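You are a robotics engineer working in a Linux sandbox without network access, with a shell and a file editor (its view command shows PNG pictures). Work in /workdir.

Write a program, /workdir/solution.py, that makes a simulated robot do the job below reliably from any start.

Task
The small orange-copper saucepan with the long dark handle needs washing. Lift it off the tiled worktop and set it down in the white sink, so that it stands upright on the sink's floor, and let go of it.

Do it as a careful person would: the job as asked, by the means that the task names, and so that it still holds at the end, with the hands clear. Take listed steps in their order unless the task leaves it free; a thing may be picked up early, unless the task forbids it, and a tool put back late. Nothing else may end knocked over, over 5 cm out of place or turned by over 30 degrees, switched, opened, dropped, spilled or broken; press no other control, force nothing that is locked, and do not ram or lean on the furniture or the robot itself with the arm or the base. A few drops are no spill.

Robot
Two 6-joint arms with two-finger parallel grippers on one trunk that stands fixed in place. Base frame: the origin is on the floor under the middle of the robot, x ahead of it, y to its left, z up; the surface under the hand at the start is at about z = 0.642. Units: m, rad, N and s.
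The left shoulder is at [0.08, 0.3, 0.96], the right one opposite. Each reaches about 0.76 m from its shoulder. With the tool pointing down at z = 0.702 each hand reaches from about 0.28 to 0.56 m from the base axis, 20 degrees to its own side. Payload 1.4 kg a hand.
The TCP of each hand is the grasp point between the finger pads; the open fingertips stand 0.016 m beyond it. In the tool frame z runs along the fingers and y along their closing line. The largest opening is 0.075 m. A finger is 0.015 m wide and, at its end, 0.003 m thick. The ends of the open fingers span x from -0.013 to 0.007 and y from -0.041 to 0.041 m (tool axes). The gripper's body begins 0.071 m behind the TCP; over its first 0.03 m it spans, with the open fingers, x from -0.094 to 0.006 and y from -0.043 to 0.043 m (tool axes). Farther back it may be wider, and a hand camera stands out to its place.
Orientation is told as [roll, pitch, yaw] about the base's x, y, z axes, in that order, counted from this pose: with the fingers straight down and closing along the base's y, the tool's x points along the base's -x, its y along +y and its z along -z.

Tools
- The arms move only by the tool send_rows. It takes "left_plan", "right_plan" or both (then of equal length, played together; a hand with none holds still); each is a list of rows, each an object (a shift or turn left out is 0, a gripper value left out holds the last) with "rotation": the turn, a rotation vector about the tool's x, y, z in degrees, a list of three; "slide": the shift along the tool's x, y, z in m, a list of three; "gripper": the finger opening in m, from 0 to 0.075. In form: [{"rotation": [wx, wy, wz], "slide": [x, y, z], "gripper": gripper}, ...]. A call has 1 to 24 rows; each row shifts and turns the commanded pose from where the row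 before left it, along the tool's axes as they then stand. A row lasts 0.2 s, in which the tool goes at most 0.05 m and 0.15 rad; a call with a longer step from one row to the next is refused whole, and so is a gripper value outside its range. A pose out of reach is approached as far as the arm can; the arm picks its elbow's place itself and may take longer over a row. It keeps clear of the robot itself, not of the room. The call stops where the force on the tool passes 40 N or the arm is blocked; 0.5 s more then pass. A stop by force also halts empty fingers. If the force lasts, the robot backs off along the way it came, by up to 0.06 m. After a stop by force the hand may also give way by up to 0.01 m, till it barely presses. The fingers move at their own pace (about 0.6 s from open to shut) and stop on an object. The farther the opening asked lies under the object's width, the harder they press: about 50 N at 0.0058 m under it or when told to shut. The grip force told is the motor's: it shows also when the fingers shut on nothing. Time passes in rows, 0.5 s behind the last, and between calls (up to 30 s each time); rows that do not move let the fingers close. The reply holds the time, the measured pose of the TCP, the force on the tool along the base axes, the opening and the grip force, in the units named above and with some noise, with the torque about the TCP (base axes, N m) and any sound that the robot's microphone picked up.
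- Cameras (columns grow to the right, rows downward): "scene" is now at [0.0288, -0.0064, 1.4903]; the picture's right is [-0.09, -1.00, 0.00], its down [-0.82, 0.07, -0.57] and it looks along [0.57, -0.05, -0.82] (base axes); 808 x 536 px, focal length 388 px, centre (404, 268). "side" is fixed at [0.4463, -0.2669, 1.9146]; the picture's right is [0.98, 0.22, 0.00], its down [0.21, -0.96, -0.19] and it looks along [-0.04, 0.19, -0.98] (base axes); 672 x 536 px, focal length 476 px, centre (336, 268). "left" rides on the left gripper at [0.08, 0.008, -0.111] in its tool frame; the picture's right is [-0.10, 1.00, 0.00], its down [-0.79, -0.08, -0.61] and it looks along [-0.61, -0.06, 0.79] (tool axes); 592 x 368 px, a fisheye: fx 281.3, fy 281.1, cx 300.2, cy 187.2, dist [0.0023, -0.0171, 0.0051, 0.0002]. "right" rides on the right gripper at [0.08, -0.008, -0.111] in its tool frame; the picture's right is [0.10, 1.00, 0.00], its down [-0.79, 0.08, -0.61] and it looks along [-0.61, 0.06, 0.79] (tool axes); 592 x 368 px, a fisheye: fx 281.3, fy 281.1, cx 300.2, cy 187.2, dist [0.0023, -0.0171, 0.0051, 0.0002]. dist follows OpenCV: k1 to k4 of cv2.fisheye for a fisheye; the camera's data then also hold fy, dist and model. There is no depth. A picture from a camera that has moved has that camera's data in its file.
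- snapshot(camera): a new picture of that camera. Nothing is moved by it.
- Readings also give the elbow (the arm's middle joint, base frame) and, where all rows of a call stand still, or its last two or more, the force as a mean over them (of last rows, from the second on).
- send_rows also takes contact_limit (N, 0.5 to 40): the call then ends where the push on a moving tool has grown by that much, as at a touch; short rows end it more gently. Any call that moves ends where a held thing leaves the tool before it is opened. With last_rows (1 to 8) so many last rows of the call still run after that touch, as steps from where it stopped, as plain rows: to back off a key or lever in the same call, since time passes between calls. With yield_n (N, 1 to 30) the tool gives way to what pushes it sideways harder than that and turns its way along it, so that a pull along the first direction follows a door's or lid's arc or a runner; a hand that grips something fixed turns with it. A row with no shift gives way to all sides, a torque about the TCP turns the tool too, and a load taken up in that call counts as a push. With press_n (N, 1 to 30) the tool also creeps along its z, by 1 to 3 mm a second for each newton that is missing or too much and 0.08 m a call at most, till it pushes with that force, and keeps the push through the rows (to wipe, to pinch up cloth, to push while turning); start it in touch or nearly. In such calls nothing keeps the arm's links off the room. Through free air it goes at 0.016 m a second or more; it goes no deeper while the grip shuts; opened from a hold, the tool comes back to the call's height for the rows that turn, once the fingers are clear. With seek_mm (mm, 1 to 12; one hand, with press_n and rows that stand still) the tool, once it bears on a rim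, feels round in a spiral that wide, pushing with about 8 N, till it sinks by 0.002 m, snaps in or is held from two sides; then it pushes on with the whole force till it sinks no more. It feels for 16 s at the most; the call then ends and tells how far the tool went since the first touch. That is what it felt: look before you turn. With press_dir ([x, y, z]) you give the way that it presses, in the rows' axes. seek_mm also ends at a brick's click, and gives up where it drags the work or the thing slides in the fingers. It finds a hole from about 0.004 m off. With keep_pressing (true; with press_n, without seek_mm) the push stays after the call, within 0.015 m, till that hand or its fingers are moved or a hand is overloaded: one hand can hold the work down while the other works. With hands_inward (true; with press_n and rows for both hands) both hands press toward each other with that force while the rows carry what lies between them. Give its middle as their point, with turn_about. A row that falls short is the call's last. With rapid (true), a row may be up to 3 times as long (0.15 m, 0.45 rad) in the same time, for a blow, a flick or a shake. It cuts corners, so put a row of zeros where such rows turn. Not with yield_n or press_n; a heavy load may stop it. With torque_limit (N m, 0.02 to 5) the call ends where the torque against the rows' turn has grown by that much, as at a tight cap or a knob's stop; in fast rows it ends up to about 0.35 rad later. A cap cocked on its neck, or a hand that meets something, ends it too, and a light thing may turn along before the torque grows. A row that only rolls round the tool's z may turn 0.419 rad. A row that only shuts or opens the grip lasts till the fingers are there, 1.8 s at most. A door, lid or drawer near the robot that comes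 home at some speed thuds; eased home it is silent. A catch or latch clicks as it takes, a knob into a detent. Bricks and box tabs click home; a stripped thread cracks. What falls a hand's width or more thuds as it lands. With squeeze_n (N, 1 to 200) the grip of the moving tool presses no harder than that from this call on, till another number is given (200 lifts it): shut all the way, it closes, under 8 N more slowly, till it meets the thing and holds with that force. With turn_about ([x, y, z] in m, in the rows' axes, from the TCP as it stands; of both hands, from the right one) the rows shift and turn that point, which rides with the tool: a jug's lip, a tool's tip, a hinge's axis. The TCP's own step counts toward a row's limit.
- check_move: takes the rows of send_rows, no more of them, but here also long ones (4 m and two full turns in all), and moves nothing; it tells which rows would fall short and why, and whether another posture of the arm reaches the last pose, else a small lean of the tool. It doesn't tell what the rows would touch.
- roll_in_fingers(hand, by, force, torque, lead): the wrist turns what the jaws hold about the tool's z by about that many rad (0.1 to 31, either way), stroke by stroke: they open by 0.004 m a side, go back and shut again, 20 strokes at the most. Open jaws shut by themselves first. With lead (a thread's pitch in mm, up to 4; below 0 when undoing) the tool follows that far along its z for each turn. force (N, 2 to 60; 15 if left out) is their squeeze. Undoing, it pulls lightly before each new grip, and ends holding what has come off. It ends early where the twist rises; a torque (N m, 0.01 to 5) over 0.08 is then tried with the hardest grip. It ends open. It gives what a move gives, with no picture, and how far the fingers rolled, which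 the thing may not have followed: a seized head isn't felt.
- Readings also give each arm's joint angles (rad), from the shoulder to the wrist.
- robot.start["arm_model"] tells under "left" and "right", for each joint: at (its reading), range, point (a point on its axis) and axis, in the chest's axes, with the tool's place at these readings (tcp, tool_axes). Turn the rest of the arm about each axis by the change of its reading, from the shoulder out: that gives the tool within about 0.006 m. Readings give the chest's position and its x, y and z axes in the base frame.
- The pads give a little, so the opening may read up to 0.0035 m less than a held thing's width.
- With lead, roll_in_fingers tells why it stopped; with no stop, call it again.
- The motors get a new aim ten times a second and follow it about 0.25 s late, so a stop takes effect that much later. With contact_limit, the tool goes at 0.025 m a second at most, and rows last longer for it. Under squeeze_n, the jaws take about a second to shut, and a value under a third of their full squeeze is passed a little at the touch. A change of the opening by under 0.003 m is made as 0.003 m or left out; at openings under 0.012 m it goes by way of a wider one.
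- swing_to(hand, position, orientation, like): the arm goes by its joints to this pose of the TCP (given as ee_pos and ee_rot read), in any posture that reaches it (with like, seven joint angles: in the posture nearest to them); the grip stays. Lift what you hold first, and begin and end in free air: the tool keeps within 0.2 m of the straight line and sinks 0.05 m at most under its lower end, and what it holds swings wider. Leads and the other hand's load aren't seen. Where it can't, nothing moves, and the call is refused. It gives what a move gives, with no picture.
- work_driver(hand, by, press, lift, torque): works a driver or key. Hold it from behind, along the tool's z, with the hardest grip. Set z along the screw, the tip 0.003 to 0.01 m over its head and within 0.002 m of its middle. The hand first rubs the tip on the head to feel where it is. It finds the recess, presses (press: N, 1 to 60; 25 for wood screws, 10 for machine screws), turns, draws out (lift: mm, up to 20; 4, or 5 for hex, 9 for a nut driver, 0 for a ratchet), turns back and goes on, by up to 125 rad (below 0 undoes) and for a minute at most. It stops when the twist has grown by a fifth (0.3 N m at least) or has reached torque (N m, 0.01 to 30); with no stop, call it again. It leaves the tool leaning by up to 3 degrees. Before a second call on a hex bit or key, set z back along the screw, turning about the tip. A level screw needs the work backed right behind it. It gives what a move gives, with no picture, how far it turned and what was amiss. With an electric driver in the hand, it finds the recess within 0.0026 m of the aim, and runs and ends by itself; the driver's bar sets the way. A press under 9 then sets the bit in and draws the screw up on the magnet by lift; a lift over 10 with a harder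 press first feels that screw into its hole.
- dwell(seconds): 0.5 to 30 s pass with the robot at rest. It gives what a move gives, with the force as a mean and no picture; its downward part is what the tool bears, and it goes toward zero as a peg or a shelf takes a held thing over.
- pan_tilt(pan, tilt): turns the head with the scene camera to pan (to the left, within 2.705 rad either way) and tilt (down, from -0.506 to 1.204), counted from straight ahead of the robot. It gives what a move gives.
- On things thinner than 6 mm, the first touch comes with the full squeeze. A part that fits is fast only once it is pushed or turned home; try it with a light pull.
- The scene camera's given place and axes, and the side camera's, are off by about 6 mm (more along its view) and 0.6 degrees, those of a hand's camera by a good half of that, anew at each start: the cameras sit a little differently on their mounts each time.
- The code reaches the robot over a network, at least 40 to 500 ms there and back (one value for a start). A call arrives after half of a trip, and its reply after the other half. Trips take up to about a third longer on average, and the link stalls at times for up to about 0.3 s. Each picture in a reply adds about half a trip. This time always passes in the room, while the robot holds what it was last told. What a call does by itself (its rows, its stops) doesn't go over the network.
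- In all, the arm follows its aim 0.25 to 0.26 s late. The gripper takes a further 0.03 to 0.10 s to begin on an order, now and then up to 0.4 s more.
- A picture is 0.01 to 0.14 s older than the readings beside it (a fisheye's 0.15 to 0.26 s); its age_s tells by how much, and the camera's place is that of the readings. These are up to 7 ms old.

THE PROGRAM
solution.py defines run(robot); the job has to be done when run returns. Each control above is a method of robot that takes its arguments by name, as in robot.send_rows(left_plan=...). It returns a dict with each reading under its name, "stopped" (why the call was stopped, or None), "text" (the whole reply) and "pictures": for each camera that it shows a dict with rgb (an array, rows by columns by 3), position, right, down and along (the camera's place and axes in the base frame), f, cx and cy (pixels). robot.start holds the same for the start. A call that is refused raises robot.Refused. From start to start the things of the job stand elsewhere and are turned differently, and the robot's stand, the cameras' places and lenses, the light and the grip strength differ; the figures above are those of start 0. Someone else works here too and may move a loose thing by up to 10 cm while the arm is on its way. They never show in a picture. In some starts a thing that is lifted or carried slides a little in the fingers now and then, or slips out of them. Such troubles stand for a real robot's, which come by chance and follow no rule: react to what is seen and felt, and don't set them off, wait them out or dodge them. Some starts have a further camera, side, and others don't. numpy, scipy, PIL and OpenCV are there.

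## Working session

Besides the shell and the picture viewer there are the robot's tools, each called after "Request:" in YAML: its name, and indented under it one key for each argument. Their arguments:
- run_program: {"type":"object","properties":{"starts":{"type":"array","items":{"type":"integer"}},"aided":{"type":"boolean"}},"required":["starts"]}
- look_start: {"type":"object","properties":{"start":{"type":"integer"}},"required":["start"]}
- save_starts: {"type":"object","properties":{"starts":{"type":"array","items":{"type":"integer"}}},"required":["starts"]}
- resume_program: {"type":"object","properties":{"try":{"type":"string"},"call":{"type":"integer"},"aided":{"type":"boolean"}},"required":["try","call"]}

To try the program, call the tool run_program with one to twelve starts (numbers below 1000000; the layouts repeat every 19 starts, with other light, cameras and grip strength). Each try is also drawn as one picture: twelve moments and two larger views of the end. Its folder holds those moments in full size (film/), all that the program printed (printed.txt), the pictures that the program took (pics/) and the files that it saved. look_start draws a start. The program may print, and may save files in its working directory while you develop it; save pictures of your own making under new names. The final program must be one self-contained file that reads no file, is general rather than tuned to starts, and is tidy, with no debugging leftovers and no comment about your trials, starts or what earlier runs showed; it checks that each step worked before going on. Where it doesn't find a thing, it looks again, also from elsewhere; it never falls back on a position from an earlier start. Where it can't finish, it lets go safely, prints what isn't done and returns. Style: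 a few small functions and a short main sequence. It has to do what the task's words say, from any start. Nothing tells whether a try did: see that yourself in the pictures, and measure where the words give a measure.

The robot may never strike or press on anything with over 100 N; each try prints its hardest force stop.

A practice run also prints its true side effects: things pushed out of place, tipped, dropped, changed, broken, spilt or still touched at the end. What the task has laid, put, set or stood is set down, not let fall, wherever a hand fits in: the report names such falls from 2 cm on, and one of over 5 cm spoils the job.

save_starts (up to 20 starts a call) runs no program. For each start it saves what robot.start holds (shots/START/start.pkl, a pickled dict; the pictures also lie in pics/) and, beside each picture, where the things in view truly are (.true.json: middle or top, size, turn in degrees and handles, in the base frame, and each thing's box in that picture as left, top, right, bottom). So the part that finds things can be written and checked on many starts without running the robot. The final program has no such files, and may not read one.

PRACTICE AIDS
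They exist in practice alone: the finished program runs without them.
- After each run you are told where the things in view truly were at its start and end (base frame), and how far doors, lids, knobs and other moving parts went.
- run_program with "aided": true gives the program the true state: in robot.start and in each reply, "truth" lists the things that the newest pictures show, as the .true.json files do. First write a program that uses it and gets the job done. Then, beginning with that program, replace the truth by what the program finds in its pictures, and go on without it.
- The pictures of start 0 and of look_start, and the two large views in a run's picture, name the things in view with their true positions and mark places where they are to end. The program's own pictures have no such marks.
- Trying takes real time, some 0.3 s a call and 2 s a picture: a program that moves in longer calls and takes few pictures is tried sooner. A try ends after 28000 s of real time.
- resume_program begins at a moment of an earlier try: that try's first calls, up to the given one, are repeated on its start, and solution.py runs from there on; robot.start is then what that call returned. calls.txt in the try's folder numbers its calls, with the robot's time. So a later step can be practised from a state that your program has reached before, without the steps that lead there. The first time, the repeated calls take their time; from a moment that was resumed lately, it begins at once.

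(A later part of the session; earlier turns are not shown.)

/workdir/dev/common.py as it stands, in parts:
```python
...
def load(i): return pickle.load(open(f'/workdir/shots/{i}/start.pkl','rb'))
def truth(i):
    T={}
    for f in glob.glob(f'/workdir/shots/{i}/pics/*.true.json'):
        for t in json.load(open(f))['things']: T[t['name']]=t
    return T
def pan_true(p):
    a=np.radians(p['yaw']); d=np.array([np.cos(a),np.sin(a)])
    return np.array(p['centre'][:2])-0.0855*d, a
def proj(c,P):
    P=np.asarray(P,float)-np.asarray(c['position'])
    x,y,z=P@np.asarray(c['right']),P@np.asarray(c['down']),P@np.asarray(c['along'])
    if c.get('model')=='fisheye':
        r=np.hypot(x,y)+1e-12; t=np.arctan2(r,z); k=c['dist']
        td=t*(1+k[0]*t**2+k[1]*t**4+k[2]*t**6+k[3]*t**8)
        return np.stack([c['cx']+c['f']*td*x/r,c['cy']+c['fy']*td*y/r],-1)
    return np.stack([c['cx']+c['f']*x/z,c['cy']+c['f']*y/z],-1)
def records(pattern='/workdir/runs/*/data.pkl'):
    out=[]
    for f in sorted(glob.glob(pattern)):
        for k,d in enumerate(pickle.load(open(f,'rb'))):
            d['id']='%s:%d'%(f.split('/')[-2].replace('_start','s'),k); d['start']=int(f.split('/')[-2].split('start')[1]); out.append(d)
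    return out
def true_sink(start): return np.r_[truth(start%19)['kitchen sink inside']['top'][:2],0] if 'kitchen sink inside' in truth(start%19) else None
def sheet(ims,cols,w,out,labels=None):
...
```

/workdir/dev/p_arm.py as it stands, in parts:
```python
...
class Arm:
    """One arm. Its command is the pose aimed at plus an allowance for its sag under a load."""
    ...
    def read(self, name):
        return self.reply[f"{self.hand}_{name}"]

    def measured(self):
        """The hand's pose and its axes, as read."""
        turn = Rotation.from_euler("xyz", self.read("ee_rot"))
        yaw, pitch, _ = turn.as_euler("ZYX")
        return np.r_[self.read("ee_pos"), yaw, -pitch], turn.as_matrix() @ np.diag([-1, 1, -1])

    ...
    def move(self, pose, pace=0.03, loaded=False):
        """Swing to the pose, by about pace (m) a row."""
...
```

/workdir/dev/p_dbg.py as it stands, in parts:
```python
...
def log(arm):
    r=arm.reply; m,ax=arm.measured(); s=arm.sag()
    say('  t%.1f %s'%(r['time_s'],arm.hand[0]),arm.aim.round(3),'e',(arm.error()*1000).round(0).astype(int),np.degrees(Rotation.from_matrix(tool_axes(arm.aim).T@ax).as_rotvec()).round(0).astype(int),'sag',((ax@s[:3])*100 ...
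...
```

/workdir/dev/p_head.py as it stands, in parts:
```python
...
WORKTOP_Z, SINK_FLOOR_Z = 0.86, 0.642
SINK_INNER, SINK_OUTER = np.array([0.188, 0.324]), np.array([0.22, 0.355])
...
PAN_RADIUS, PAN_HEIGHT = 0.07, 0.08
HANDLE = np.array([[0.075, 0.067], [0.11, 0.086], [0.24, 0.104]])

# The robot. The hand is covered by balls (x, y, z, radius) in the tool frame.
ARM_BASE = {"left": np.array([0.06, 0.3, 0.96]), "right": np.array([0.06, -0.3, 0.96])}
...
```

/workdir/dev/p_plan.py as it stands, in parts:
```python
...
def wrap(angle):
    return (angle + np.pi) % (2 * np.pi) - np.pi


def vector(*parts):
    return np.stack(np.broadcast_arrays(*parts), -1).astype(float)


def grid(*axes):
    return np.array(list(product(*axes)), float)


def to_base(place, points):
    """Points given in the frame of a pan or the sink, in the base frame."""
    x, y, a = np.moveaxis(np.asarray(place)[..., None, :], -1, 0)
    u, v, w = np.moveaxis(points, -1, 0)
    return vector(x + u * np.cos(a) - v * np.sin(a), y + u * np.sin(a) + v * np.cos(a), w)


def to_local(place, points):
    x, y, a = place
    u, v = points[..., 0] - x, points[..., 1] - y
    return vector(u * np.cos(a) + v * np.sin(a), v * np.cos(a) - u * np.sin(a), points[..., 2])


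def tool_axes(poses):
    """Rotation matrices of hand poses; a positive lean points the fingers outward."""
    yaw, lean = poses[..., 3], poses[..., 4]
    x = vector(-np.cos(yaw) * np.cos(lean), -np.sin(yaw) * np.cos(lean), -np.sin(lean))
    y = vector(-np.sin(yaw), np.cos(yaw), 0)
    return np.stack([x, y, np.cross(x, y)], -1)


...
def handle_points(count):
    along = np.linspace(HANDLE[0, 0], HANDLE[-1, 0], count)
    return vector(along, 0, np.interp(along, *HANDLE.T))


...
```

View /tmp/m1.png

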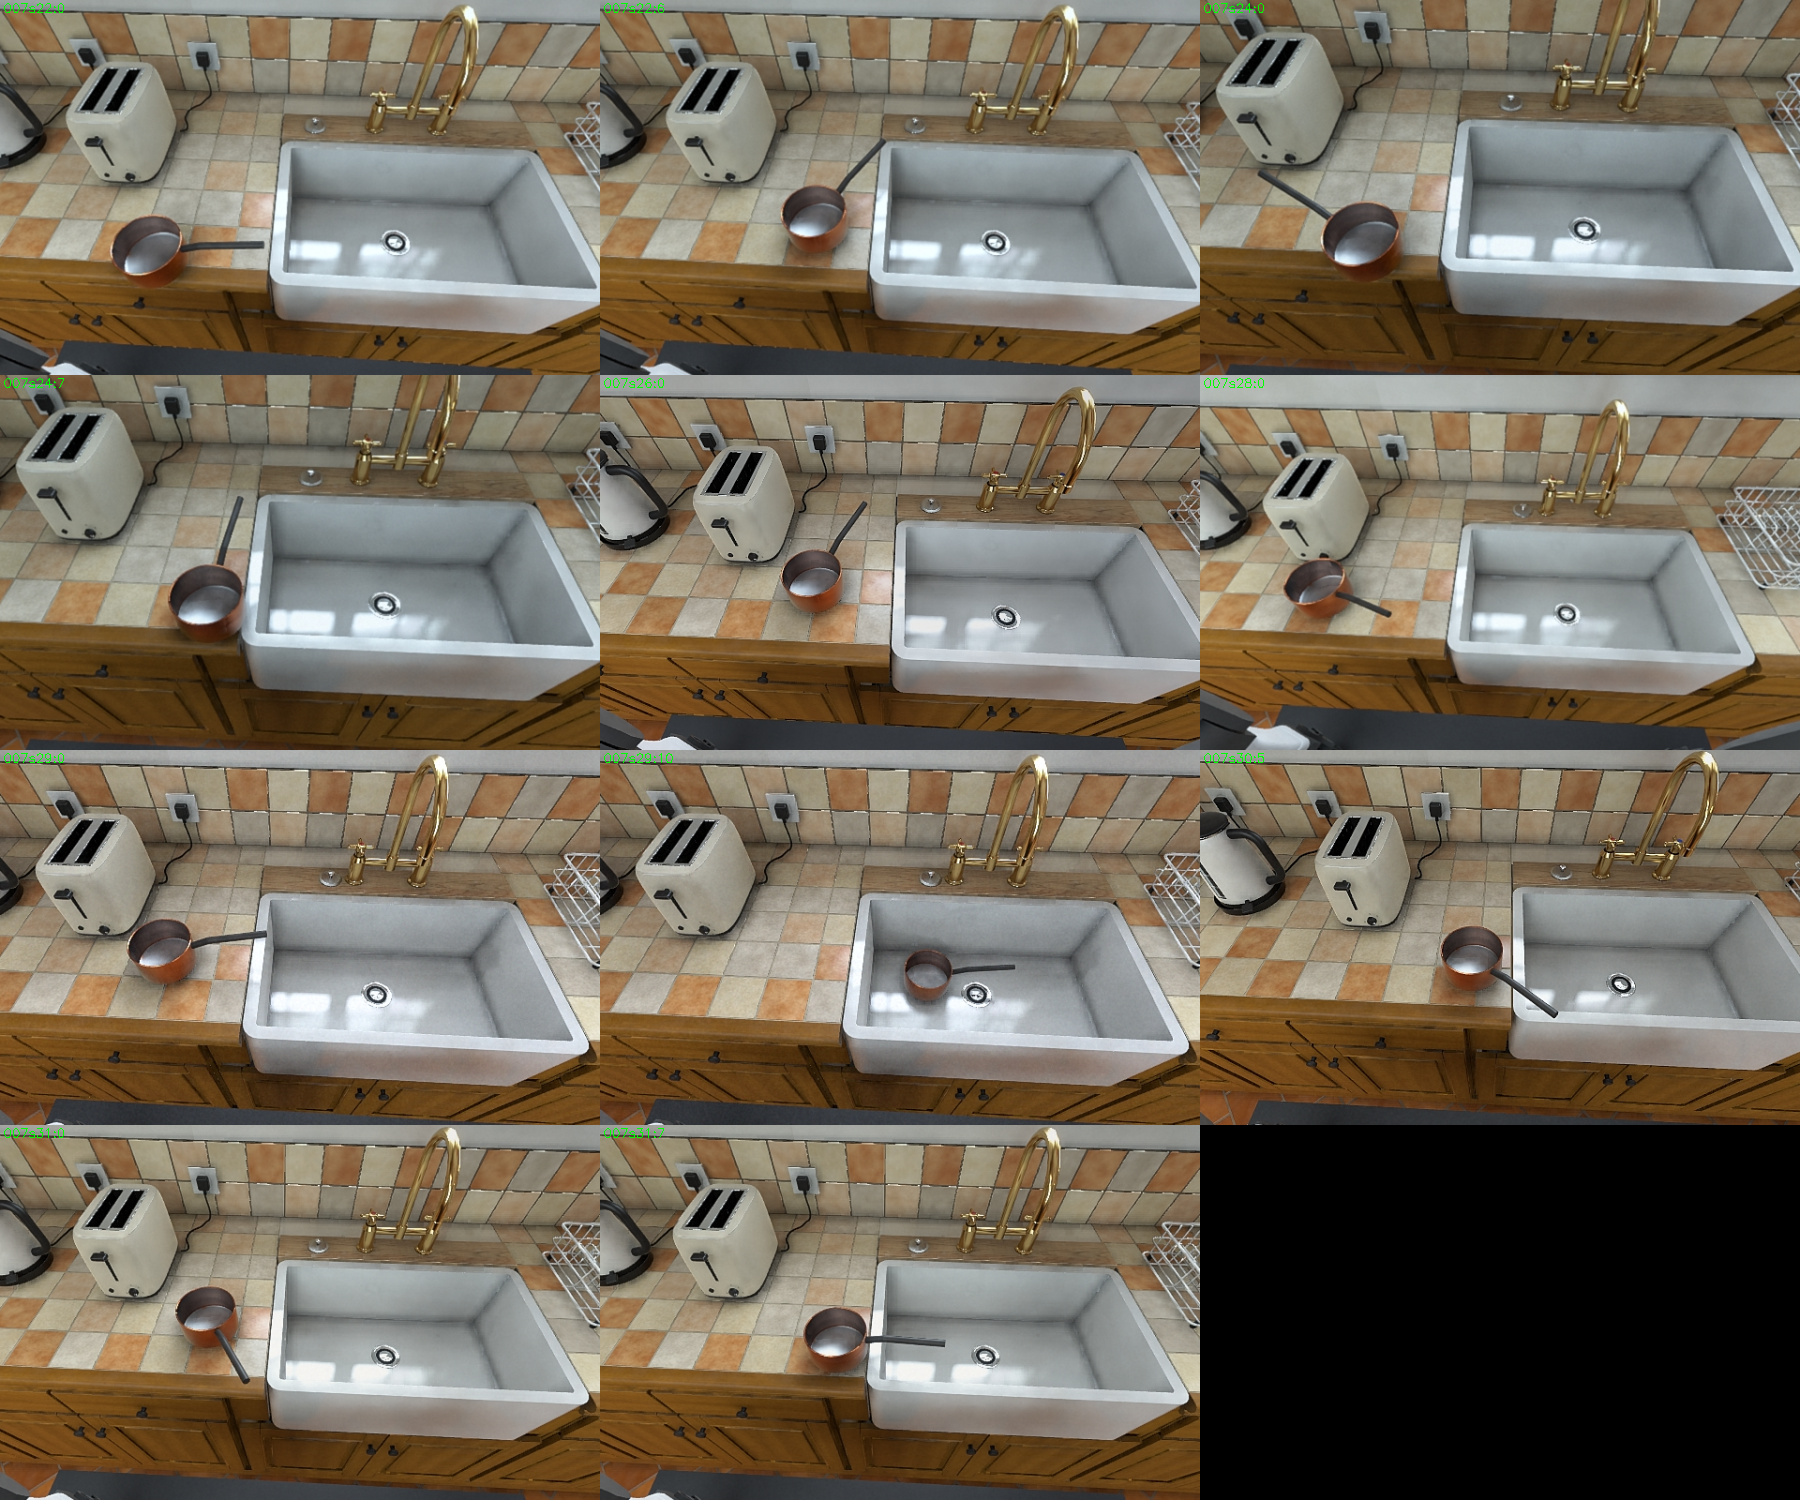

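```bash
cd /workdir/dev; cat > p_see.py <<'E'


# ---------------------------------------------------------------- seeing

class View:
    """A picture as two maps, brightness and redness, that can be read at points in the room."""

    def __init__(self, picture):
        self.camera, self.eye = picture, np.asarray(picture["position"])
        red, green, blue = np.moveaxis(np.log(cv2.GaussianBlur(picture["rgb"], (0, 0), 0.8) + 8.0), -1, 0)
        self.maps = vector((red + green) / 2, red - 0.7 * green - 0.3 * blue)
        self.maps[picture["rgb"].max(-1) < 6] = np.nan

    def at(self, points):
        """The maps' values at these points; NaN outside the picture."""
        c = self.camera
        x, y, z = ((points - self.eye) @ c[axis] for axis in ("right", "down", "along"))
        if c.get("model") == "fisheye":
            off = np.hypot(x, y) + 1e-9
            angle = np.arctan2(off, z)
            scale = c["f"] * angle * np.polyval([*c["dist"][::-1], 1], angle ** 2) / off
        else:
            scale = c["f"] / np.maximum(z, 1e-3)
        column, row = np.rint(c["cx"] + scale * x).astype(int), np.rint(c["cy"] + scale * y).astype(int)
        rows, columns = self.maps.shape[:2]
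        inside = (row >= 0) & (row < rows) & (column >= 0) & (column < columns)
        return np.where(inside[..., None], self.maps[row * inside, column * inside], np.nan)


def climb(score, start, steps, rounds=4):
    """The best-scoring place near the start, and its score."""
    moves = np.vstack([np.zeros(len(start)), grid(*[(-1, 0, 1) if step else (0,) for step in steps])])
    for _ in range(rounds):
        for _ in range(8):
            scores = score(start + moves * steps)
            start = start + moves[scores.argmax()] * steps
            if scores.argmax() == 0:
                break
        steps = np.divide(steps, 2)
    return start, scores.max()


def sink_score(view, sinks, gap):
    """How much paler the rim is than what lies beside it, to its left, right and back."""
    along = np.linspace(-0.85, 0.85, 20)
    outline = np.vstack([vector(along, 1), vector(along, -1), vector(1, along), vector(1, along + 0.04)])
    inner, outer = (view.at(to_base(sinks, vector(*(outline * (SINK_OUTER + shift)).T, WORKTOP_Z)))
                    for shift in (-gap, gap))
    paler = (outer[..., 1] - inner[..., 1]) + 0.1 * (inner[..., 0] - outer[..., 0])
    return np.nan_to_num(np.tanh(paler / 0.15)).mean(-1)


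def fit_sink(view):
    places = grid(np.arange(0.35, 0.8, 0.015), np.arange(-0.65, 0.15, 0.015), np.arange(-0.3, 0.31, 0.05))
    start = places[sink_score(view, places, 0.016).argmax()]
    return climb(lambda sinks: sink_score(view, sinks, 0.007), start, [0.008, 0.008, 0.02])


def pan_score(view, pans, size, sink):
    """How well a picture matches pans given by (x, y, z of the bottom, two small tilts).

    A square of size x size rays is cast at each pan. Wherever two of them meet different
    parts of it, the picture should change in the same way as these parts' looks do.
    """
    turns = Rotation.from_rotvec(pans[:, 3:] @ np.eye(3)[:2]).as_matrix()
    sight = pans[:, :3] + turns[..., 2] * PAN_HEIGHT / 2 - view.eye
    across = unit(np.cross(sight, view.camera["down"]))
    spread = np.linspace(-0.115, 0.115, size)
    rays = (sight[:, None, None] + spread[:, None, None] * across[:, None, None]
            + spread[:, None] * unit(np.cross(sight, across))[:, None, None])
    seen = view.at(view.eye + rays)
    at_worktop = view.eye + rays * (WORKTOP_Z - view.eye[2]) / rays[..., 2:]
    hidden = (abs(to_local(sink, at_worktop)[..., :2]) > SINK_INNER).any(-1)
    seen[hidden & (pans[:, 2, None, None] < WORKTOP_Z - PAN_HEIGHT) & (view.eye[2] > WORKTOP_Z)] = np.nan
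    eye = ((view.eye - pans[:, :3])[:, None] @ turns)[:, None]
    looks = LOOKS[pan_parts(eye, rays @ turns[:, None])]
    total = count = 0
    for lag in (1, size // 10):
        for a, b in ((seen, looks), (seen.swapaxes(1, 2), looks.swapaxes(1, 2))):
            change, due = a[:, lag:] - a[:, :-lag], b[:, lag:] - b[:, :-lag]
            agreement = np.tanh(3 * (change * unit(due)).sum(-1))
            weight = due.any(-1) / lag
            total = total + np.nansum(agreement * weight, (1, 2))
            count = count + (weight * np.where(np.isnan(agreement), 0.3, 1)).sum((1, 2))
    return total / np.maximum(count, 1)


def pan_parts(eye, rays):
    """What each ray meets, in the pan's frame: 0 nothing, 1 outer wall, 2 inner wall, 3 floor."""
    flat = (rays[..., :2] ** 2).sum(-1) + 1e-12
    nearest = -(eye[..., :2] * rays[..., :2]).sum(-1) / flat
    squared = nearest ** 2 - ((eye[..., :2] ** 2).sum(-1) - PAN_RADIUS ** 2) / flat
    half = np.sqrt(np.maximum(squared, 0))
    enters, leaves = (eye[..., 2] + rays[..., 2] * t for t in (np.maximum(nearest - half, 0), nearest + half))
    return np.select([(squared < 0) | (enters < 0.005), enters < PAN_HEIGHT, leaves > PAN_HEIGHT, leaves > 0.005],
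                     [0, 1, 0, 2], 3)


def fit_handle(view, pan):
    """The direction in which a dark rod leaves the pan, and how plain it is."""
    places = vector(pan[0], pan[1], np.radians(np.arange(-180, 180, 1.5)))
    rod, left, right = (view.at(to_base(places, handle_points(18)[1:] + [0, side, pan[2]]))
                        for side in (0, 0.017, -0.017))
    contrast = np.minimum(*((beside - rod) @ [1, 1] for beside in (left, right)))
    scores = np.nan_to_num(np.tanh(contrast / 0.4)).mean(-1)
    return places[scores.argmax(), 2], scores.max()
E
python3 - <<'E'
h=open('/workdir/dev/p_head.py').read()
if 'LOOKS' not in h:
    h=h.replace("HANDLE = np.array([[0.075, 0.067], [0.11, 0.086], [0.24, 0.104]])\n","""HANDLE = np.array([[0.075, 0.067], [0.11, 0.086], [0.24, 0.104]])
LOOKS = np.array([[0, 0], [-0.35, 0.6], [-0.8, 0], [-0.2, -0.25]])  # brightness and redness of its parts
""")
    open('/workdir/dev/p_head.py','w').write(h)
p=open('/workdir/dev/p_plan.py').read()
if 'def unit' not in p:
    p=p.replace("def grid(*axes):","def unit(vectors):\n    return vectors / (np.linalg.norm(vectors, axis=-1, keepdims=True) + 1e-12)\n\n\ndef grid(*axes):")
    open('/workdir/dev/p_plan.py','w').write(p)
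E
cat p_head.py p_plan.py p_see.py > pl.py; cat > tsee.py <<'E'
from common import *; from pl import *; import time,sys
def tp(d):
    p=d['things'].get('small copper saucepan')
    if p is None: return None
    b,a=pan_true(p); return np.r_[b,p['foot_top_z'][0],a,p['tilt']]
def starts():
    out=[]
    for i in range(19):
        out.append(dict(id='shot%d'%i,start=i,pic=load(i)['pictures']['scene'],things=truth(i),tag='look',cam='scene'))
    return out
if __name__=='__main__':
  for d in [d for d in records() if d['tag']=='look']+starts():
    v=View(d['pic']); S=true_sink(d['start']); t=time.time(); s,sc=fit_sink(v); t1=time.time()-t
    T=tp(d); t=time.time()
    top=to_base(S,grid(np.arange(-.24,.3,.012),np.arange(.33,1.0,.012),[WORKTOP_Z])); low=to_base(S,grid(np.arange(-.12,.121,.012),np.arange(-.26,.26,.012),[SINK_FLOOR_Z]))
    P=np.pad(np.vstack([top,low]),((0,0),(0,2))); c=pan_score(v,P,20,S); k=c.argmax()
    far=np.linalg.norm(P[:,:3]-T[:3],axis=1)>.07
    p,f=climb(lambda q:pan_score(v,q,60,S),P[k],[.006,.006,0,0,0],3)
    k2=np.where(far,c,-1).argmax(); p2,f2=climb(lambda q:pan_score(v,q,60,S),P[k2],[.006,.006,0,0,0],3)
    a,h=fit_handle(v,p)
    print('%-10s sink'%d['id'],((s-S)*[1000,1000,57.3]).round(),'%.2f'%sc,'| pan',((p[:3]-T[:3])*1000).round(),'coarse %.2f/%.2f fine %.2f/%.2f'%(c[k],c[k2],f,f2),'handle %.0f %.2f'%(np.degrees(wrap(a-T[3])),h),'tilt',T[4],'t %.1f %.1f'%(t1,time.time()-t))
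E
python3 tsee.py
```

```text
007s22:0   sink [-5.  2. -1.] 0.67 | pan [  3. -11.   0.] coarse 0.50/0.27 fine 0.41/0.18 handle 1 0.93 tilt 0.0 t 0.6 1.0
007s22:2   sink [-7.  3. -0.] 0.67 | pan [  3. -12.   0.] coarse 0.46/0.27 fine 0.44/0.21 handle -2 0.91 tilt 0.0 t 0.4 1.1
007s22:6   sink [-5.  3. -1.] 0.68 | pan [ -0. -15.   0.] coarse 0.54/0.27 fine 0.45/0.21 handle 0 0.93 tilt 0.0 t 0.4 1.0
007s22:10  sink [-7.  2. -1.] 0.67 | pan [ 77. 790. 278.] coarse 0.28/0.28 fine 0.21/0.21 handle 24 0.16 tilt 90.0 t 0.6 1.1
007s24:0   sink [0. 3. 0.] 0.76 | pan [-10.   0.   0.] coarse 0.53/0.27 fine 0.49/0.21 handle 0 0.98 tilt 0.0 t 0.4 1.1
007s24:2   sink [0. 3. 0.] 0.76 | pan [-6.  5.  0.] coarse 0.59/0.27 fine 0.54/0.22 handle 2 0.77 tilt 0.0 t 0.4 1.1
007s24:7   sink [ 1.  3. -0.] 0.79 | pan [-8.  3.  3.] coarse 0.56/0.27 fine 0.54/0.21 handle -0 0.96 tilt 1.0 t 0.4 1.0
007s24:12  sink [1. 3. 0.] 0.76 | pan [-7.  5.  0.] coarse 0.59/0.27 fine 0.48/0.21 handle 0 0.96 tilt 0.0 t 0.4 1.0
007s26:0   sink [ 0. -3.  0.] 0.77 | pan [-6. -6.  0.] coarse 0.61/0.24 fine 0.50/0.20 handle 3 0.96 tilt 0.0 t 0.4 1.0
007s26:5   sink [ 0. -3.  0.] 0.78 | pan [-5. -0.  0.] coarse 0.66/0.23 fine 0.49/0.16 handle -0 0.71 tilt 0.0 t 0.4 1.0
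007s28:0   sink [ 6.  5. -0.] 0.76 | pan [ 3. -1.  0.] coarse 0.68/0.28 fine 0.49/0.21 handle -2 0.98 tilt 0.0 t 0.4 1.0
007s28:5   sink [ 6.  5. -0.] 0.76 | pan [ 1. -1.  0.] coarse 0.53/0.28 fine 0.45/0.21 handle 1 0.76 tilt 0.0 t 0.4 1.0
007s29:0   sink [-11.   0.  -0.] 0.79 | pan [-11.   1.   0.] coarse 0.57/0.30 fine 0.51/0.21 handle -2 0.97 tilt 0.0 t 0.4 1.0
007s29:5   sink [-11.   1.  -0.] 0.79 | pan [-11.   3.   0.] coarse 0.51/0.28 fine 0.51/0.21 handle -2 0.89 tilt 0.0 t 0.4 1.1
007s29:10  sink [-10.   0.  -0.] 0.80 | pan [-14.   4.   0.] coarse 0.54/0.28 fine 0.47/0.21 handle 0 0.95 tilt 0.0 t 0.4 1.0
007s30:0   sink [-17.   0.   0.] 0.82 | pan [-18.   3.   0.] coarse 0.57/0.24 fine 0.57/0.19 handle 2 0.93 tilt 0.0 t 0.3 0.8
007s30:5   sink [-16.   1.   0.] 0.81 | pan [-17.   3.   0.] coarse 0.53/0.24 fine 0.59/0.19 handle 0 0.94 tilt 0.0 t 0.3 0.8
007s30:10  sink [-16.   0.  -0.] 0.81 | pan [-22.   4.   0.] coarse 0.55/0.24 fine 0.53/0.19 handle 1 0.84 tilt 0.0 t 0.4 0.8
007s31:0   sink [-10.   6.   0.] 0.76 | pan [-9.  7.  0.] coarse 0.66/0.23 fine 0.60/0.21 handle -1 0.98 tilt 0.0 t 0.3 0.8
007s31:2   sink [-10.   6.   0.] 0.76 | pan [-7.  9.  0.] coarse 0.69/0.27 fine 0.52/0.17 handle -1 0.96 tilt 0.0 t 0.3 0.8
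007s31:7   sink [-9.  9. -0.] 0.78 | pan [-9.  6.  0.] coarse 0.62/0.22 fine 0.54/0.21 handle -1 0.84 tilt 0.0 t 0.3 0.8
007s31:12  sink [-10.   6.   0.] 0.76 | pan [-13.  11.   0.] coarse 0.52/0.23 fine 0.46/0.15 handle -1 0.97 tilt 0.0 t 0.3 0.8
shot0      sink [ 3. -7.  0.] 0.49 | pan [ 0. -6.  0.] coarse 0.49/0.31 fine 0.43/0.26 handle -0 0.99 tilt 0.0 t 0.3 0.7
shot1      sink [28.  4.  3.] 0.45 | pan [8. 8. 0.] coarse 0.74/0.39 fine 0.61/0.30 handle -1 0.74 tilt 0.0 t 0.3 0.8
shot2      sink [11.  7.  1.] 0.50 | pan [-4. 10.  0.] coarse 0.61/0.33 fine 0.46/0.25 handle 1 0.99 tilt 0.0 t 0.3 0.8
shot3      sink [ 16. 302.  -3.] 0.41 | pan [2. 2. 0.] coarse 0.54/0.31 fine 0.47/0.24 handle -1 0.99 tilt 0.0 t 0.3 0.8
shot4      sink [4. 7. 1.] 0.64 | pan [-7. 11.  0.] coarse 0.60/0.28 fine 0.54/0.22 handle -1 0.94 tilt 0.0 t 0.3 0.8
shot5      sink [17.  2.  1.] 0.55 | pan [6. 5. 0.] coarse 0.60/0.30 fine 0.53/0.20 handle 152 0.37 tilt 0.0 t 0.3 0.8
shot6      sink [ 38. 296.  -2.] 0.41 | pan [20. -2.  0.] coarse 0.58/0.35 fine 0.48/0.28 handle -1 0.99 tilt 0.0 t 0.3 0.8
shot7      sink [ 13. 137.   1.] 0.42 | pan [ 6. -0.  0.] coarse 0.62/0.23 fine 0.54/0.15 handle -2 0.98 tilt 0.0 t 0.3 0.8
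shot8      sink [-3. -1.  2.] 0.61 | pan [-9. -3.  0.] coarse 0.60/0.28 fine 0.53/0.23 handle 2 0.83 tilt 0.0 t 0.3 0.8
shot9      sink [-10.  -1.   0.] 0.51 | pan [-8. -1.  0.] coarse 0.61/0.27 fine 0.47/0.21 handle -0 0.98 tilt 0.0 t 0.3 0.8
shot10     sink [ -3. 247.  -1.] 0.42 | pan [-11.   2.   0.] coarse 0.36/0.29 fine 0.30/0.18 handle 0 0.97 tilt 0.0 t 0.3 0.8
shot11     sink [23.  7.  2.] 0.51 | pan [7. 9. 0.] coarse 0.67/0.37 fine 0.58/0.27 handle 0 0.95 tilt 0.0 t 0.3 0.8
shot12     sink [10.  2.  3.] 0.54 | pan [-7. -1.  0.] coarse 0.61/0.31 fine 0.57/0.26 handle 0 0.97 tilt 0.0 t 0.3 0.8
shot13     sink [-4. -6.  1.] 0.58 | pan [-10.  -9.   0.] coarse 0.61/0.33 fine 0.49/0.23 handle -0 0.89 tilt 0.0 t 0.3 0.8
shot14     sink [2. 4. 0.] 0.56 | pan [-1. 11.  0.] coarse 0.63/0.25 fine 0.53/0.21 handle 3 0.85 tilt 0.0 t 0.3 0.8
shot15     sink [11.  1. -0.] 0.52 | pan [7. 1. 0.] coarse 0.60/0.31 fine 0.48/0.29 handle -3 0.93 tilt 0.0 t 0.3 0.8
shot16     sink [10. -4. -0.] 0.60 | pan [10. -1.  0.] coarse 0.59/0.28 fine 0.51/0.22 handle -2 0.99 tilt 0.0 t 0.3 0.8
shot17     sink [-10. 137.   2.] 0.44 | pan [-11.   2.   0.] coarse 0.56/0.30 fine 0.48/0.26 handle 0 0.71 tilt 0.0 t 0.3 0.8
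shot18     sink [  1. 294.  -3.] 0.41 | pan [-6.  8.  0.] coarse 0.58/0.30 fine 0.53/0.23 handle 0 0.95 tilt 0.0 t 0.3 0.8
```

```bash
cd /workdir/dev; cat > thand.py <<'E'
from tsee import *
def draw(v,p):
    im=v.camera['rgb'].copy(); R=Rotation.from_rotvec([p[3],p[4],0]).as_matrix(); a=np.linspace(0,2*np.pi,60)
    for z,r in((PAN_HEIGHT,PAN_RADIUS),(0.005,PAN_RADIUS)):
        for q in proj(v.camera,p[:3]+vector(r*np.cos(a),r*np.sin(a),z)@R.T): cv2.circle(im,(int(q[0]),int(q[1])),1,(0,255,0),-1)
    return im
if __name__=='__main__':
  ims=[];lab=[]
  for d in [d for d in records() if d['tag'] in sys.argv[1:]]:
    v=View(d['pic']); S=true_sink(d['start']); T=tp(d); t=time.time()
    if T is None: continue
    if d['tag']=='up': T[2]=max(T[2],.86)
    P=np.pad(T[:3]+[.004,.003,0]+grid(*[np.arange(-.1,.101,.0125)]*2,[-.015,0,.015]),((0,0),(0,2))); c=pan_score(v,P,20,S); k=c.argmax()
    p3,f3=climb(lambda q:pan_score(v,q,40,S),P[k],[.006,.006,.006,0,0],3)
    p,f=climb(lambda q:pan_score(v,q,40,S),p3,[.004,.004,.004,.05,.05],3)
    mid=p[:3]+Rotation.from_rotvec([p[3],p[4],0]).apply([0,0,.05])-[0,0,.05]
    far=np.linalg.norm(P[:,:3]-p3[:3],axis=1)>.05
    g=d['extra'][0]; yaw=d['extra'][1][2]+g['turn']; loc=lambda e:(to_local([0,0,yaw],e)*1000).round()
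    print('%-10s %s %s L%d'%(d['id'],d['tag'],d['cam'][0],np.degrees(g['lean']).round()),'3dof',loc(p3[:3]-T[:3]),'%.2f'%f3,'5dof',loc(mid-T[:3]),np.degrees(p[3:]).round(),'%.2f'%f,'coarse %.2f/%.2f'%(c[k],c[far].max()),'t %.1f'%(time.time()-t))
    ims.append(draw(v,p)); lab.append(d['id']+d['tag'])
  sheet(ims[:24],4,450,'/tmp/m1.png',lab)
E
python3 thand.py hover low released
```

```text
007s22:1   hover l L25 3dof [  3.   5. -27.] 0.75 5dof [  1.   5. -25.] [3. 2.] 0.83 coarse 0.54/0.23 t 1.8
007s22:3   hover l L25 3dof [ 17.  -2. -27.] 0.74 5dof [ 13.   1. -21.] [2. 1.] 0.80 coarse 0.56/0.23 t 1.4
007s22:4   low l L25 3dof [10. -7. -8.] 0.58 5dof [ 14.  -9. -16.] [4. 3.] 0.77 coarse 0.67/0.35 t 1.5
007s22:7   hover r L45 3dof [20. 20. 14.] 0.59 5dof [18. 19. 17.] [ 1. -2.] 0.64 coarse 0.62/0.39 t 1.5
007s22:8   low r L45 3dof [17. 14. 10.] 0.64 5dof [17. 13. 13.] [ 4. -2.] 0.70 coarse 0.58/0.43 t 2.1
007s24:1   hover l L25 3dof [-26.  -6. -12.] 0.77 5dof [-26.  -5. -12.] [ 0. -2.] 0.79 coarse 0.73/0.26 t 1.3
007s24:3   hover l L25 3dof [ 9. 11. -9.] 0.75 5dof [ 13.  12. -13.] [ 1. -2.] 0.78 coarse 0.71/0.25 t 1.6
007s24:4   low l L25 3dof [ 9.  5. -3.] 0.70 5dof [ 9.  7. -4.] [1. 1.] 0.72 coarse 0.57/0.42 t 1.2
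007s24:6   released l L25 3dof [ 5.  7. -4.] 0.63 5dof [11.  8. -8.] [-4.  1.] 0.71 coarse 0.63/0.21 t 1.7
007s24:8   hover r L45 3dof [28. -4.  4.] 0.64 5dof [30. -6.  4.] [ 0. -3.] 0.73 coarse 0.69/0.46 t 1.2
007s24:9   low r L45 3dof [22.  3.  9.] 0.64 5dof [24.  4.  4.] [-6. -1.] 0.71 coarse 0.49/0.48 t 1.7
007s24:11  released r L45 3dof [19.  8.  3.] 0.61 5dof [29.  2. -2.] [-2. -3.] 0.76 coarse 0.69/0.40 t 1.9
007s26:1   hover r L45 3dof [8. 1. 5.] 0.67 5dof [12.  0.  2.] [ 2. -1.] 0.73 coarse 0.62/0.46 t 1.7
007s26:2   low r L45 3dof [5. 7. 6.] 0.63 5dof [5. 8. 6.] [0. 0.] 0.63 coarse 0.49/0.36 t 1.0
007s26:4   released r L45 3dof [7. 2. 0.] 0.72 5dof [10.  0. -1.] [ 0. -3.] 0.77 coarse 0.79/0.42 t 1.6
007s28:1   hover l L35 3dof [ 16.   4. -21.] 0.58 5dof [  5.   5. -16.] [ 4. -1.] 0.76 coarse 0.61/0.32 t 1.7
007s28:2   low l L35 3dof [-2. -1. -6.] 0.53 5dof [  2.  -3. -12.] [6. 1.] 0.74 coarse 0.52/0.41 t 1.5
007s28:4   released l L35 3dof [-3. -6. -6.] 0.67 5dof [-2. -7. -6.] [ 0. -1.] 0.73 coarse 0.53/0.27 t 1.2
007s28:6   hover r L35 3dof [  1. -17. -24.] 0.70 5dof [ -1. -18. -23.] [-1.  0.] 0.74 coarse 0.51/0.34 t 1.4
007s28:7   low r L35 3dof [ 2. -9. -9.] 0.51 5dof [  0. -12. -13.] [-2.  2.] 0.62 coarse 0.45/0.44 t 1.4
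007s28:9   released r L35 3dof [  6.  -8. -27.] 0.70 5dof [  5.  -8. -25.] [-1.  1.] 0.73 coarse 0.44/0.40 t 1.3
007s29:1   hover l L25 3dof [ 6. -1.  3.] 0.62 5dof [16. -6. -2.] [ 1. -6.] 0.77 coarse 0.59/0.27 t 1.9
007s29:2   low l L25 3dof [ 6. -4. -3.] 0.64 5dof [ 7. -1.  3.] [ 1. -5.] 0.75 coarse 0.67/0.43 t 1.5
007s29:4   released l L25 3dof [ -5. -11.   0.] 0.55 5dof [ -6. -11.   2.] [-4. -2.] 0.64 coarse 0.61/0.28 t 1.3
007s29:6   hover r L35 3dof [8. 3. 0.] 0.58 5dof [11.  2. -1.] [4. 1.] 0.68 coarse 0.52/0.26 t 1.5
007s29:7   low r L35 3dof [114.  15.  -3.] 0.43 5dof [115.  14.  -4.] [0. 2.] 0.44 coarse 0.48/0.41 t 1.4
007s29:9   released r L35 3dof [11. -3. -6.] 0.63 5dof [14. -3. -8.] [ 4. -2.] 0.73 coarse 0.61/0.27 t 1.5
007s30:1   hover l L25 3dof [11.  7.  6.] 0.58 5dof [20. 11. -0.] [ 0. -6.] 0.75 coarse 0.60/0.19 t 1.8
007s30:2   low l L25 3dof [22. -2.  3.] 0.58 5dof [19.  3.  5.] [ 1. -4.] 0.70 coarse 0.57/0.40 t 1.8
007s30:4   released l L25 3dof [ 9. -8.  8.] 0.57 5dof [20. -5.  1.] [-1. -5.] 0.74 coarse 0.58/0.24 t 2.7
007s30:6   hover r L35 3dof [ 17. -10. -19.] 0.72 5dof [ 15.  -9. -19.] [-1. -1.] 0.75 coarse 0.70/0.29 t 1.3
007s30:7   low r L35 3dof [ 62. -19. -15.] 0.46 5dof [ 63. -15. -16.] [-2.  1.] 0.49 coarse 0.52/0.43 t 1.4
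007s30:9   released r L35 3dof [ 6. -8. -0.] 0.49 5dof [ 20. -12.  -5.] [ 6. -4.] 0.65 coarse 0.53/0.29 t 1.9
007s31:1   hover l L25 3dof [ 14.  -1. -13.] 0.66 5dof [ 19.  -0. -17.] [-2. -2.] 0.73 coarse 0.64/0.37 t 1.5
007s31:3   hover l L25 3dof [ 14.   0. -12.] 0.68 5dof [ 13.   1. -11.] [-1.  0.] 0.72 coarse 0.67/0.35 t 1.1
007s31:4   low l L25 3dof [ 13.   1. -10.] 0.67 5dof [ 13.   1. -11.] [-1.  0.] 0.70 coarse 0.63/0.31 t 1.1
007s31:6   released l L25 3dof [  9.  -0. -13.] 0.67 5dof [ 10.   1. -16.] [-1. -1.] 0.69 coarse 0.57/0.22 t 1.0
007s31:8   hover r L35 3dof [12. 11. -7.] 0.60 5dof [17.  8. -9.] [4. 0.] 0.72 coarse 0.56/0.25 t 1.6
007s31:9   low r L35 3dof [13.  6. -7.] 0.52 5dof [ 9.  4. -6.] [4. 2.] 0.61 coarse 0.43/0.38 t 1.6
007s31:11  released r L35 3dof [ 5. -1. -6.] 0.58 5dof [10. -2. -8.] [ 4. -1.] 0.71 coarse 0.52/0.22 t 1.5
```

View /tmp/m1.png

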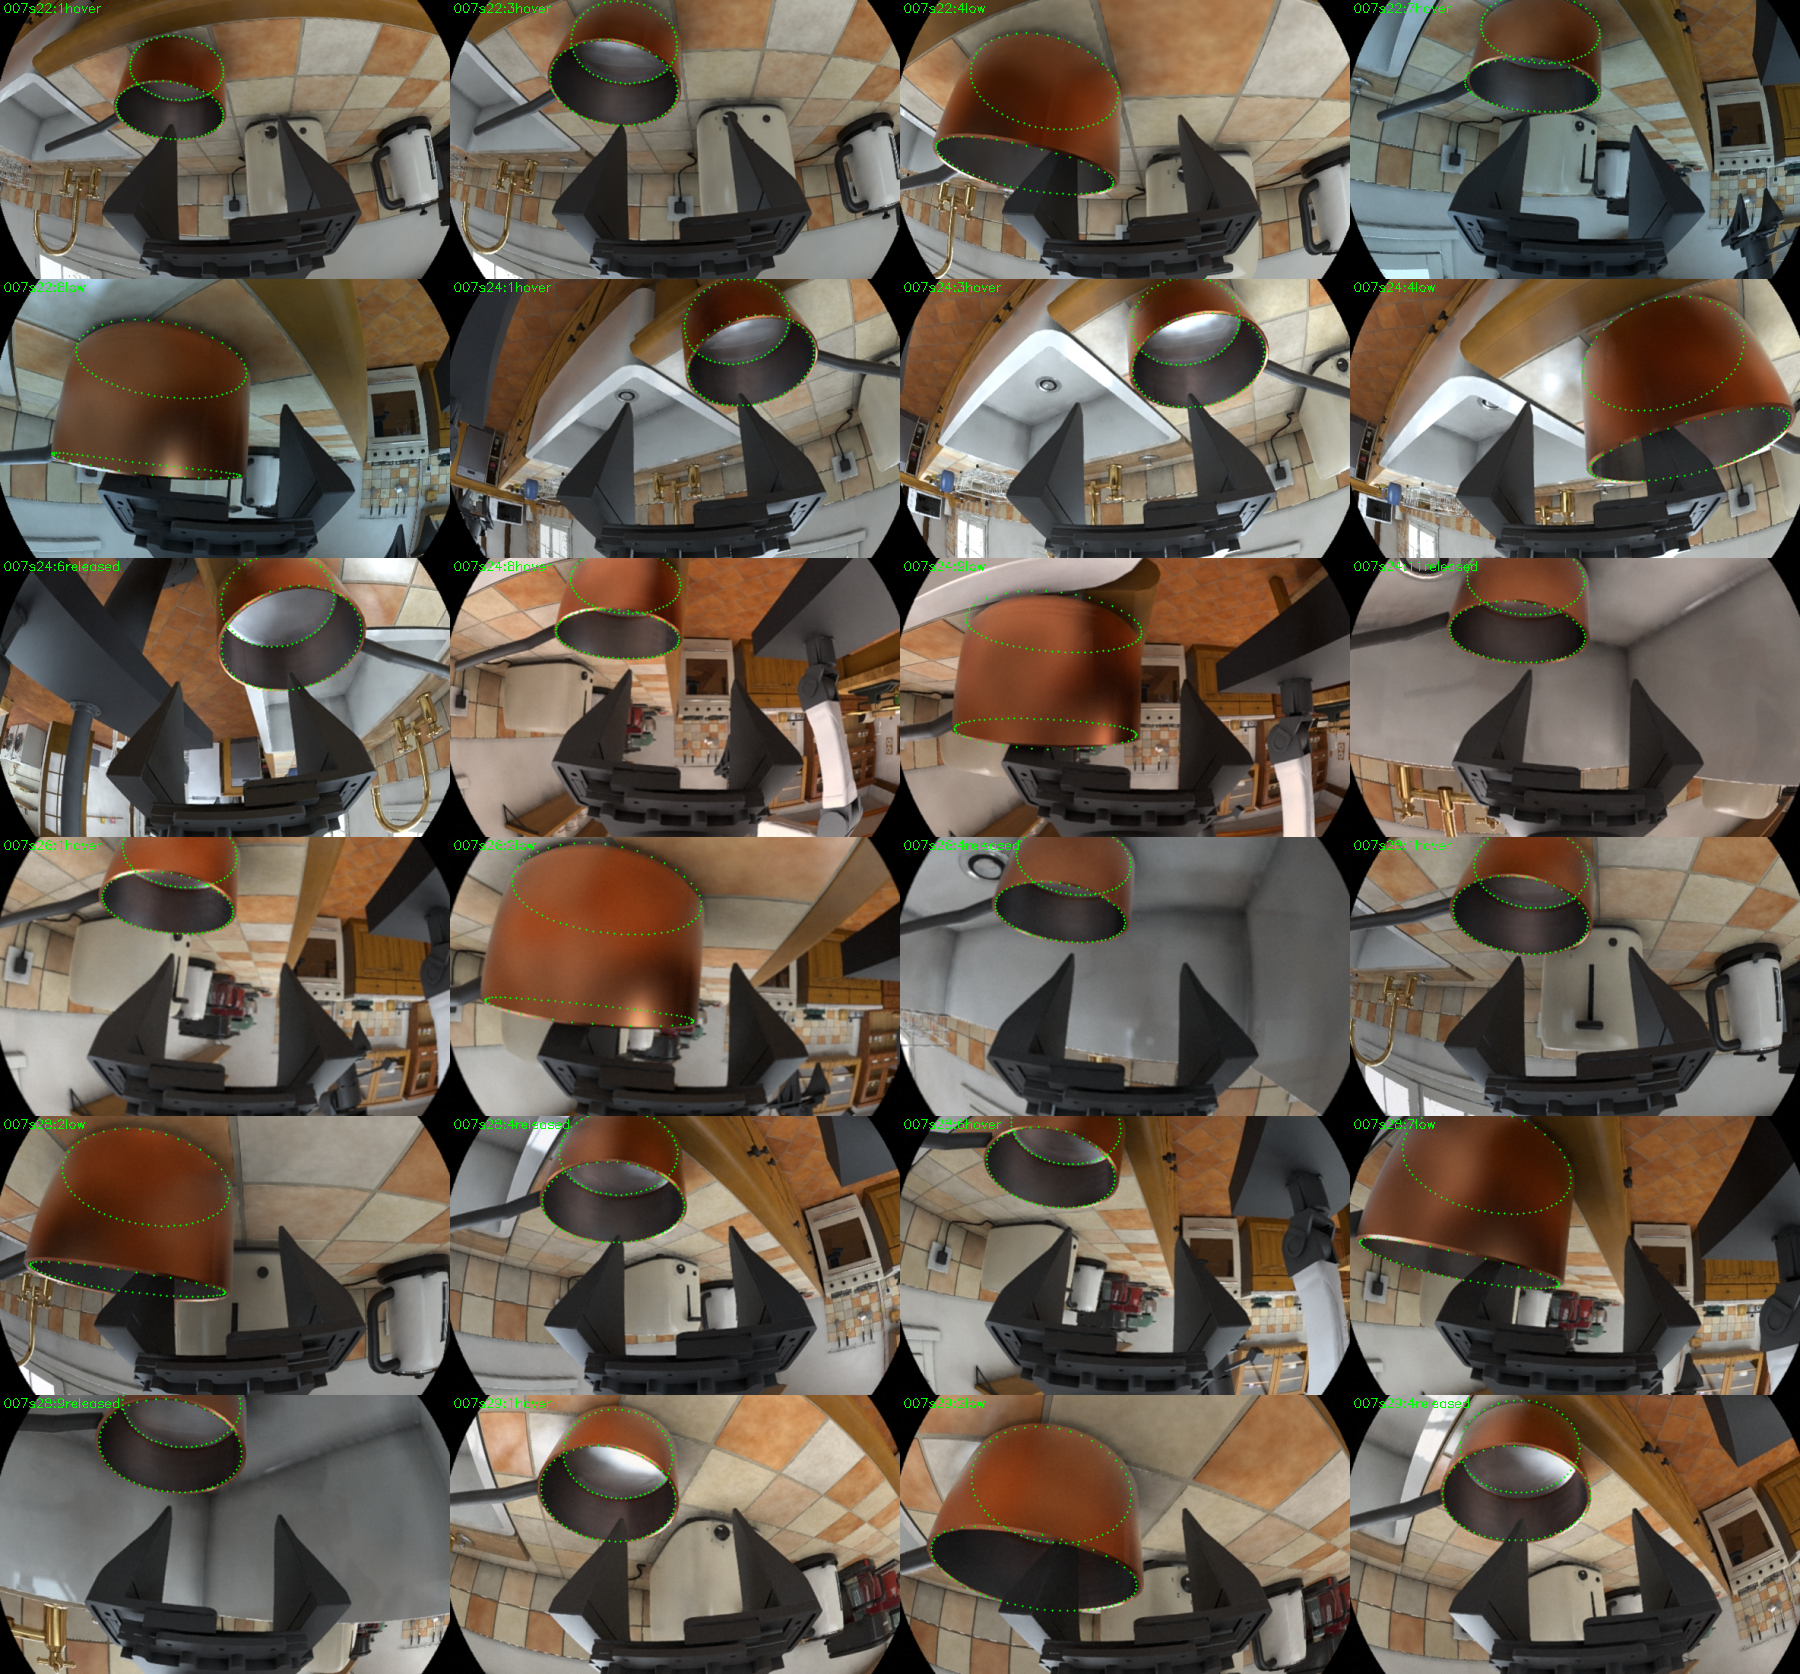

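```bash
cd /workdir/dev; cat > tcal.py <<'E'
from tsee import *; import pl
D=[d for d in records() if d['tag'] in('hover','low','released') and tp(d) is not None and d['id'] not in('007s22:1','007s24:1','007s31:1')]
for R,H in[(.07,.08),(.067,.08),(.067,.076),(.065,.076)]:
  pl.PAN_RADIUS=R; pl.PAN_HEIGHT=H; out={}
  for d in D:
    v=View(d['pic']); S=true_sink(d['start']); T=tp(d)
    P=np.pad(T[:3]+grid(*[np.arange(-.024,.025,.012)]*3),((0,0),(0,2))); c=pan_score(v,P,20,S); k=c.argmax()
    p,f=climb(lambda q:pan_score(v,q,30,S),P[k],[.005,.005,.005,.05,.05],3)
    rim=p[:3]+Rotation.from_rotvec([p[3],p[4],0]).apply([0,0,H])-[0,0,.08]
    g=d['extra'][0]; yaw=d['extra'][1][2]+g['turn']
    out.setdefault(d['tag'],[]).append(np.r_[to_local([0,0,yaw],rim-T[:3])*1000,np.degrees(to_local([0,0,yaw],np.r_[p[3:],0])[:2]),f*100])
  print(R,H,{k:np.mean(v,0).round(1).tolist() for k,v in out.items()})
E
python3 tcal.py; python3 thand.py up
```

```text
0.07 0.08 {'hover': [13.4, 1.4, -7.6, 1.1, -2.1, 76.0], 'low': [10.5, -0.3, -3.4, 1.4, 0.4, 70.6], 'released': [10.5, -3.4, -7.9, -0.6, -2.8, 75.0]}
0.067 0.08 {'hover': [7.3, 2.3, -4.0, 0.4, -2.9, 75.3], 'low': [5.9, 1.3, -2.0, 1.0, -0.3, 71.3], 'released': [3.3, -1.9, -2.6, -1.5, -2.7, 71.3]}
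0.067 0.076 {'hover': [6.2, 2.3, -3.2, 1.0, -1.9, 75.6], 'low': [4.9, 1.6, -1.9, 1.4, -0.1, 71.9], 'released': [2.4, -1.9, -2.5, -0.6, -2.5, 74.6]}
0.065 0.076 {'hover': [1.5, 3.8, 0.8, 0.8, -2.0, 76.0], 'low': [1.7, 2.2, -1.9, 0.9, 0.4, 72.6], 'released': [-2.2, -1.5, 1.7, -0.9, -3.0, 73.3]}
007s22:5   up l L25 3dof [13. -8. -3.] 0.62 5dof [14. -8. -5.] [-3.  6.] 0.77 coarse 0.62/0.40 t 2.1
007s22:9   up r L45 3dof [24. 12. 22.] 0.61 5dof [23. 11. 21.] [5. 1.] 0.69 coarse 0.48/0.46 t 2.0
007s24:5   up l L25 3dof [ 7. 11.  1.] 0.63 5dof [ 9. 12. -2.] [4. 1.] 0.73 coarse 0.67/0.46 t 2.1
007s24:10  up r L45 3dof [ 50.  68. -18.] 0.28 5dof [ 56.  69. -17.] [-1. -1.] 0.30 coarse 0.37/0.36 t 1.7
007s26:3   up r L45 3dof [ 5.  2. 21.] 0.49 5dof [ 8.  3. 30.] [ 8. -3.] 0.75 coarse 0.48/0.30 t 2.0
007s28:3   up l L35 3dof [ 3. -6. -3.] 0.70 5dof [ 0. -4. -3.] [1. 1.] 0.79 coarse 0.61/0.60 t 1.5
007s28:8   up r L35 3dof [ 51. -13. -15.] 0.46 5dof [ 51. -14. -15.] [ 1. -1.] 0.48 coarse 0.49/0.48 t 1.0
007s29:3   up l L25 3dof [ 9. -9.  0.] 0.58 5dof [ 5. -5. 10.] [-2. -5.] 0.71 coarse 0.57/0.41 t 2.1
007s29:8   up r L35 3dof [ 8. -2. 11.] 0.52 5dof [ 5. -3. 14.] [ 1. -4.] 0.71 coarse 0.65/0.41 t 1.6
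007s30:3   up l L25 3dof [18.  5.  6.] 0.53 5dof [14.  4. 10.] [ 1. -3.] 0.70 coarse 0.50/0.35 t 1.2
007s30:8   up r L35 3dof [ 26. -22.  -9.] 0.57 5dof [ 25. -23.  -9.] [-1.  0.] 0.61 coarse 0.48/0.44 t 1.2
007s31:5   up l L25 3dof [10.  6.  4.] 0.65 5dof [12.  6.  3.] [ 1. -1.] 0.72 coarse 0.63/0.37 t 1.7
007s31:10  up r L35 3dof [7. 3. 6.] 0.62 5dof [5. 3. 7.] [-2. -3.] 0.72 coarse 0.55/0.47 t 1.4
```

```bash
cd /workdir/dev; cat > p_exp.py <<'E'
def run(robot):
    arm=Arm(robot,'right'); arm.move(np.array([.45,-.3,1.0,0,.45]))
    def go(rows,name):
        r=robot.send_rows(right_plan=rows); arm.reply=r
        print(name,arm.measured()[0].round(3),r['stopped'],[l for l in r['text'].split('\n') if 'reach' in l or 'command' in l])
    ax=tool_axes(np.array([.45,-.3,1.0,0,.45])); fw=(np.array([.04,0,0])@ax).tolist(); bk=(np.array([-.04,0,0])@ax).tolist()
    print(robot.check_move(right_plan=[{'slide':fw}]*8)['text'][:600])
    go([{'slide':fw}]*8,'forward 8x4cm')
    go([{},{}],'still')
    go([{'gripper':.05},{}],'grip')
    go([{'slide':bk}]*3,'back 3x4cm')
    go([{},{}],'still')
    go([{'slide':fw}]*8,'forward 8x4cm')
    go([{'slide':bk}]*3,'back 3x4cm')
    print(robot.pan_tilt(pan=0,tilt=.9)['pictures'].keys())
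E
cat p_head.py p_plan.py p_arm.py p_dbg.py p_exp.py > ../solution.py; grep -n "reach" ../runs/007_start28/log.txt | cut -c1-400
```

```text
47:  t92.7 r [ 0.534 -0.048  0.679  0.698  0.611] e [-13  -1   5] [-2  2  1] sag [13  1 -5] [ 2 -2 -1] Fz -0.5 gap 0.0751 0.0 PAN [ 0.563 -0.096] -83 tilt 0 foot 0.642 dh 0.000  ["right hand out of reach, approached as far as the arm can: row 1 (row 1: the arm can't tak"]
51:  t98.8 r [ 0.534 -0.048  1.02   0.698  0.611] e [ 18  -6 -34] [-2  4  1] sag [-18   6  34] [ 2 -4 -1] Fz 0.4 gap 0.0751 0.1 PAN [ 0.563 -0.096] -83 tilt 0 foot 0.642 dh 0.000  ["right hand out of reach, approached as far as the arm can: row 3 (row 3: the arm can't tak"]
52:TROUBLE the right arm stopped: out of reach
54:  t101.0 r [ 0.552 -0.054  1.02   0.679  0.541] e [  2   2 -22] [ 0 -1  0] sag [-2 -2 22] [0 1 0] Fz 1.2 gap 0.0751 0.0 PAN [ 0.563 -0.096] -83 tilt 0 foot 0.642 dh 0.000  ["right hand out of reach, approached as far as the arm can: row 2 (row 2: the arm can't tak"]
```

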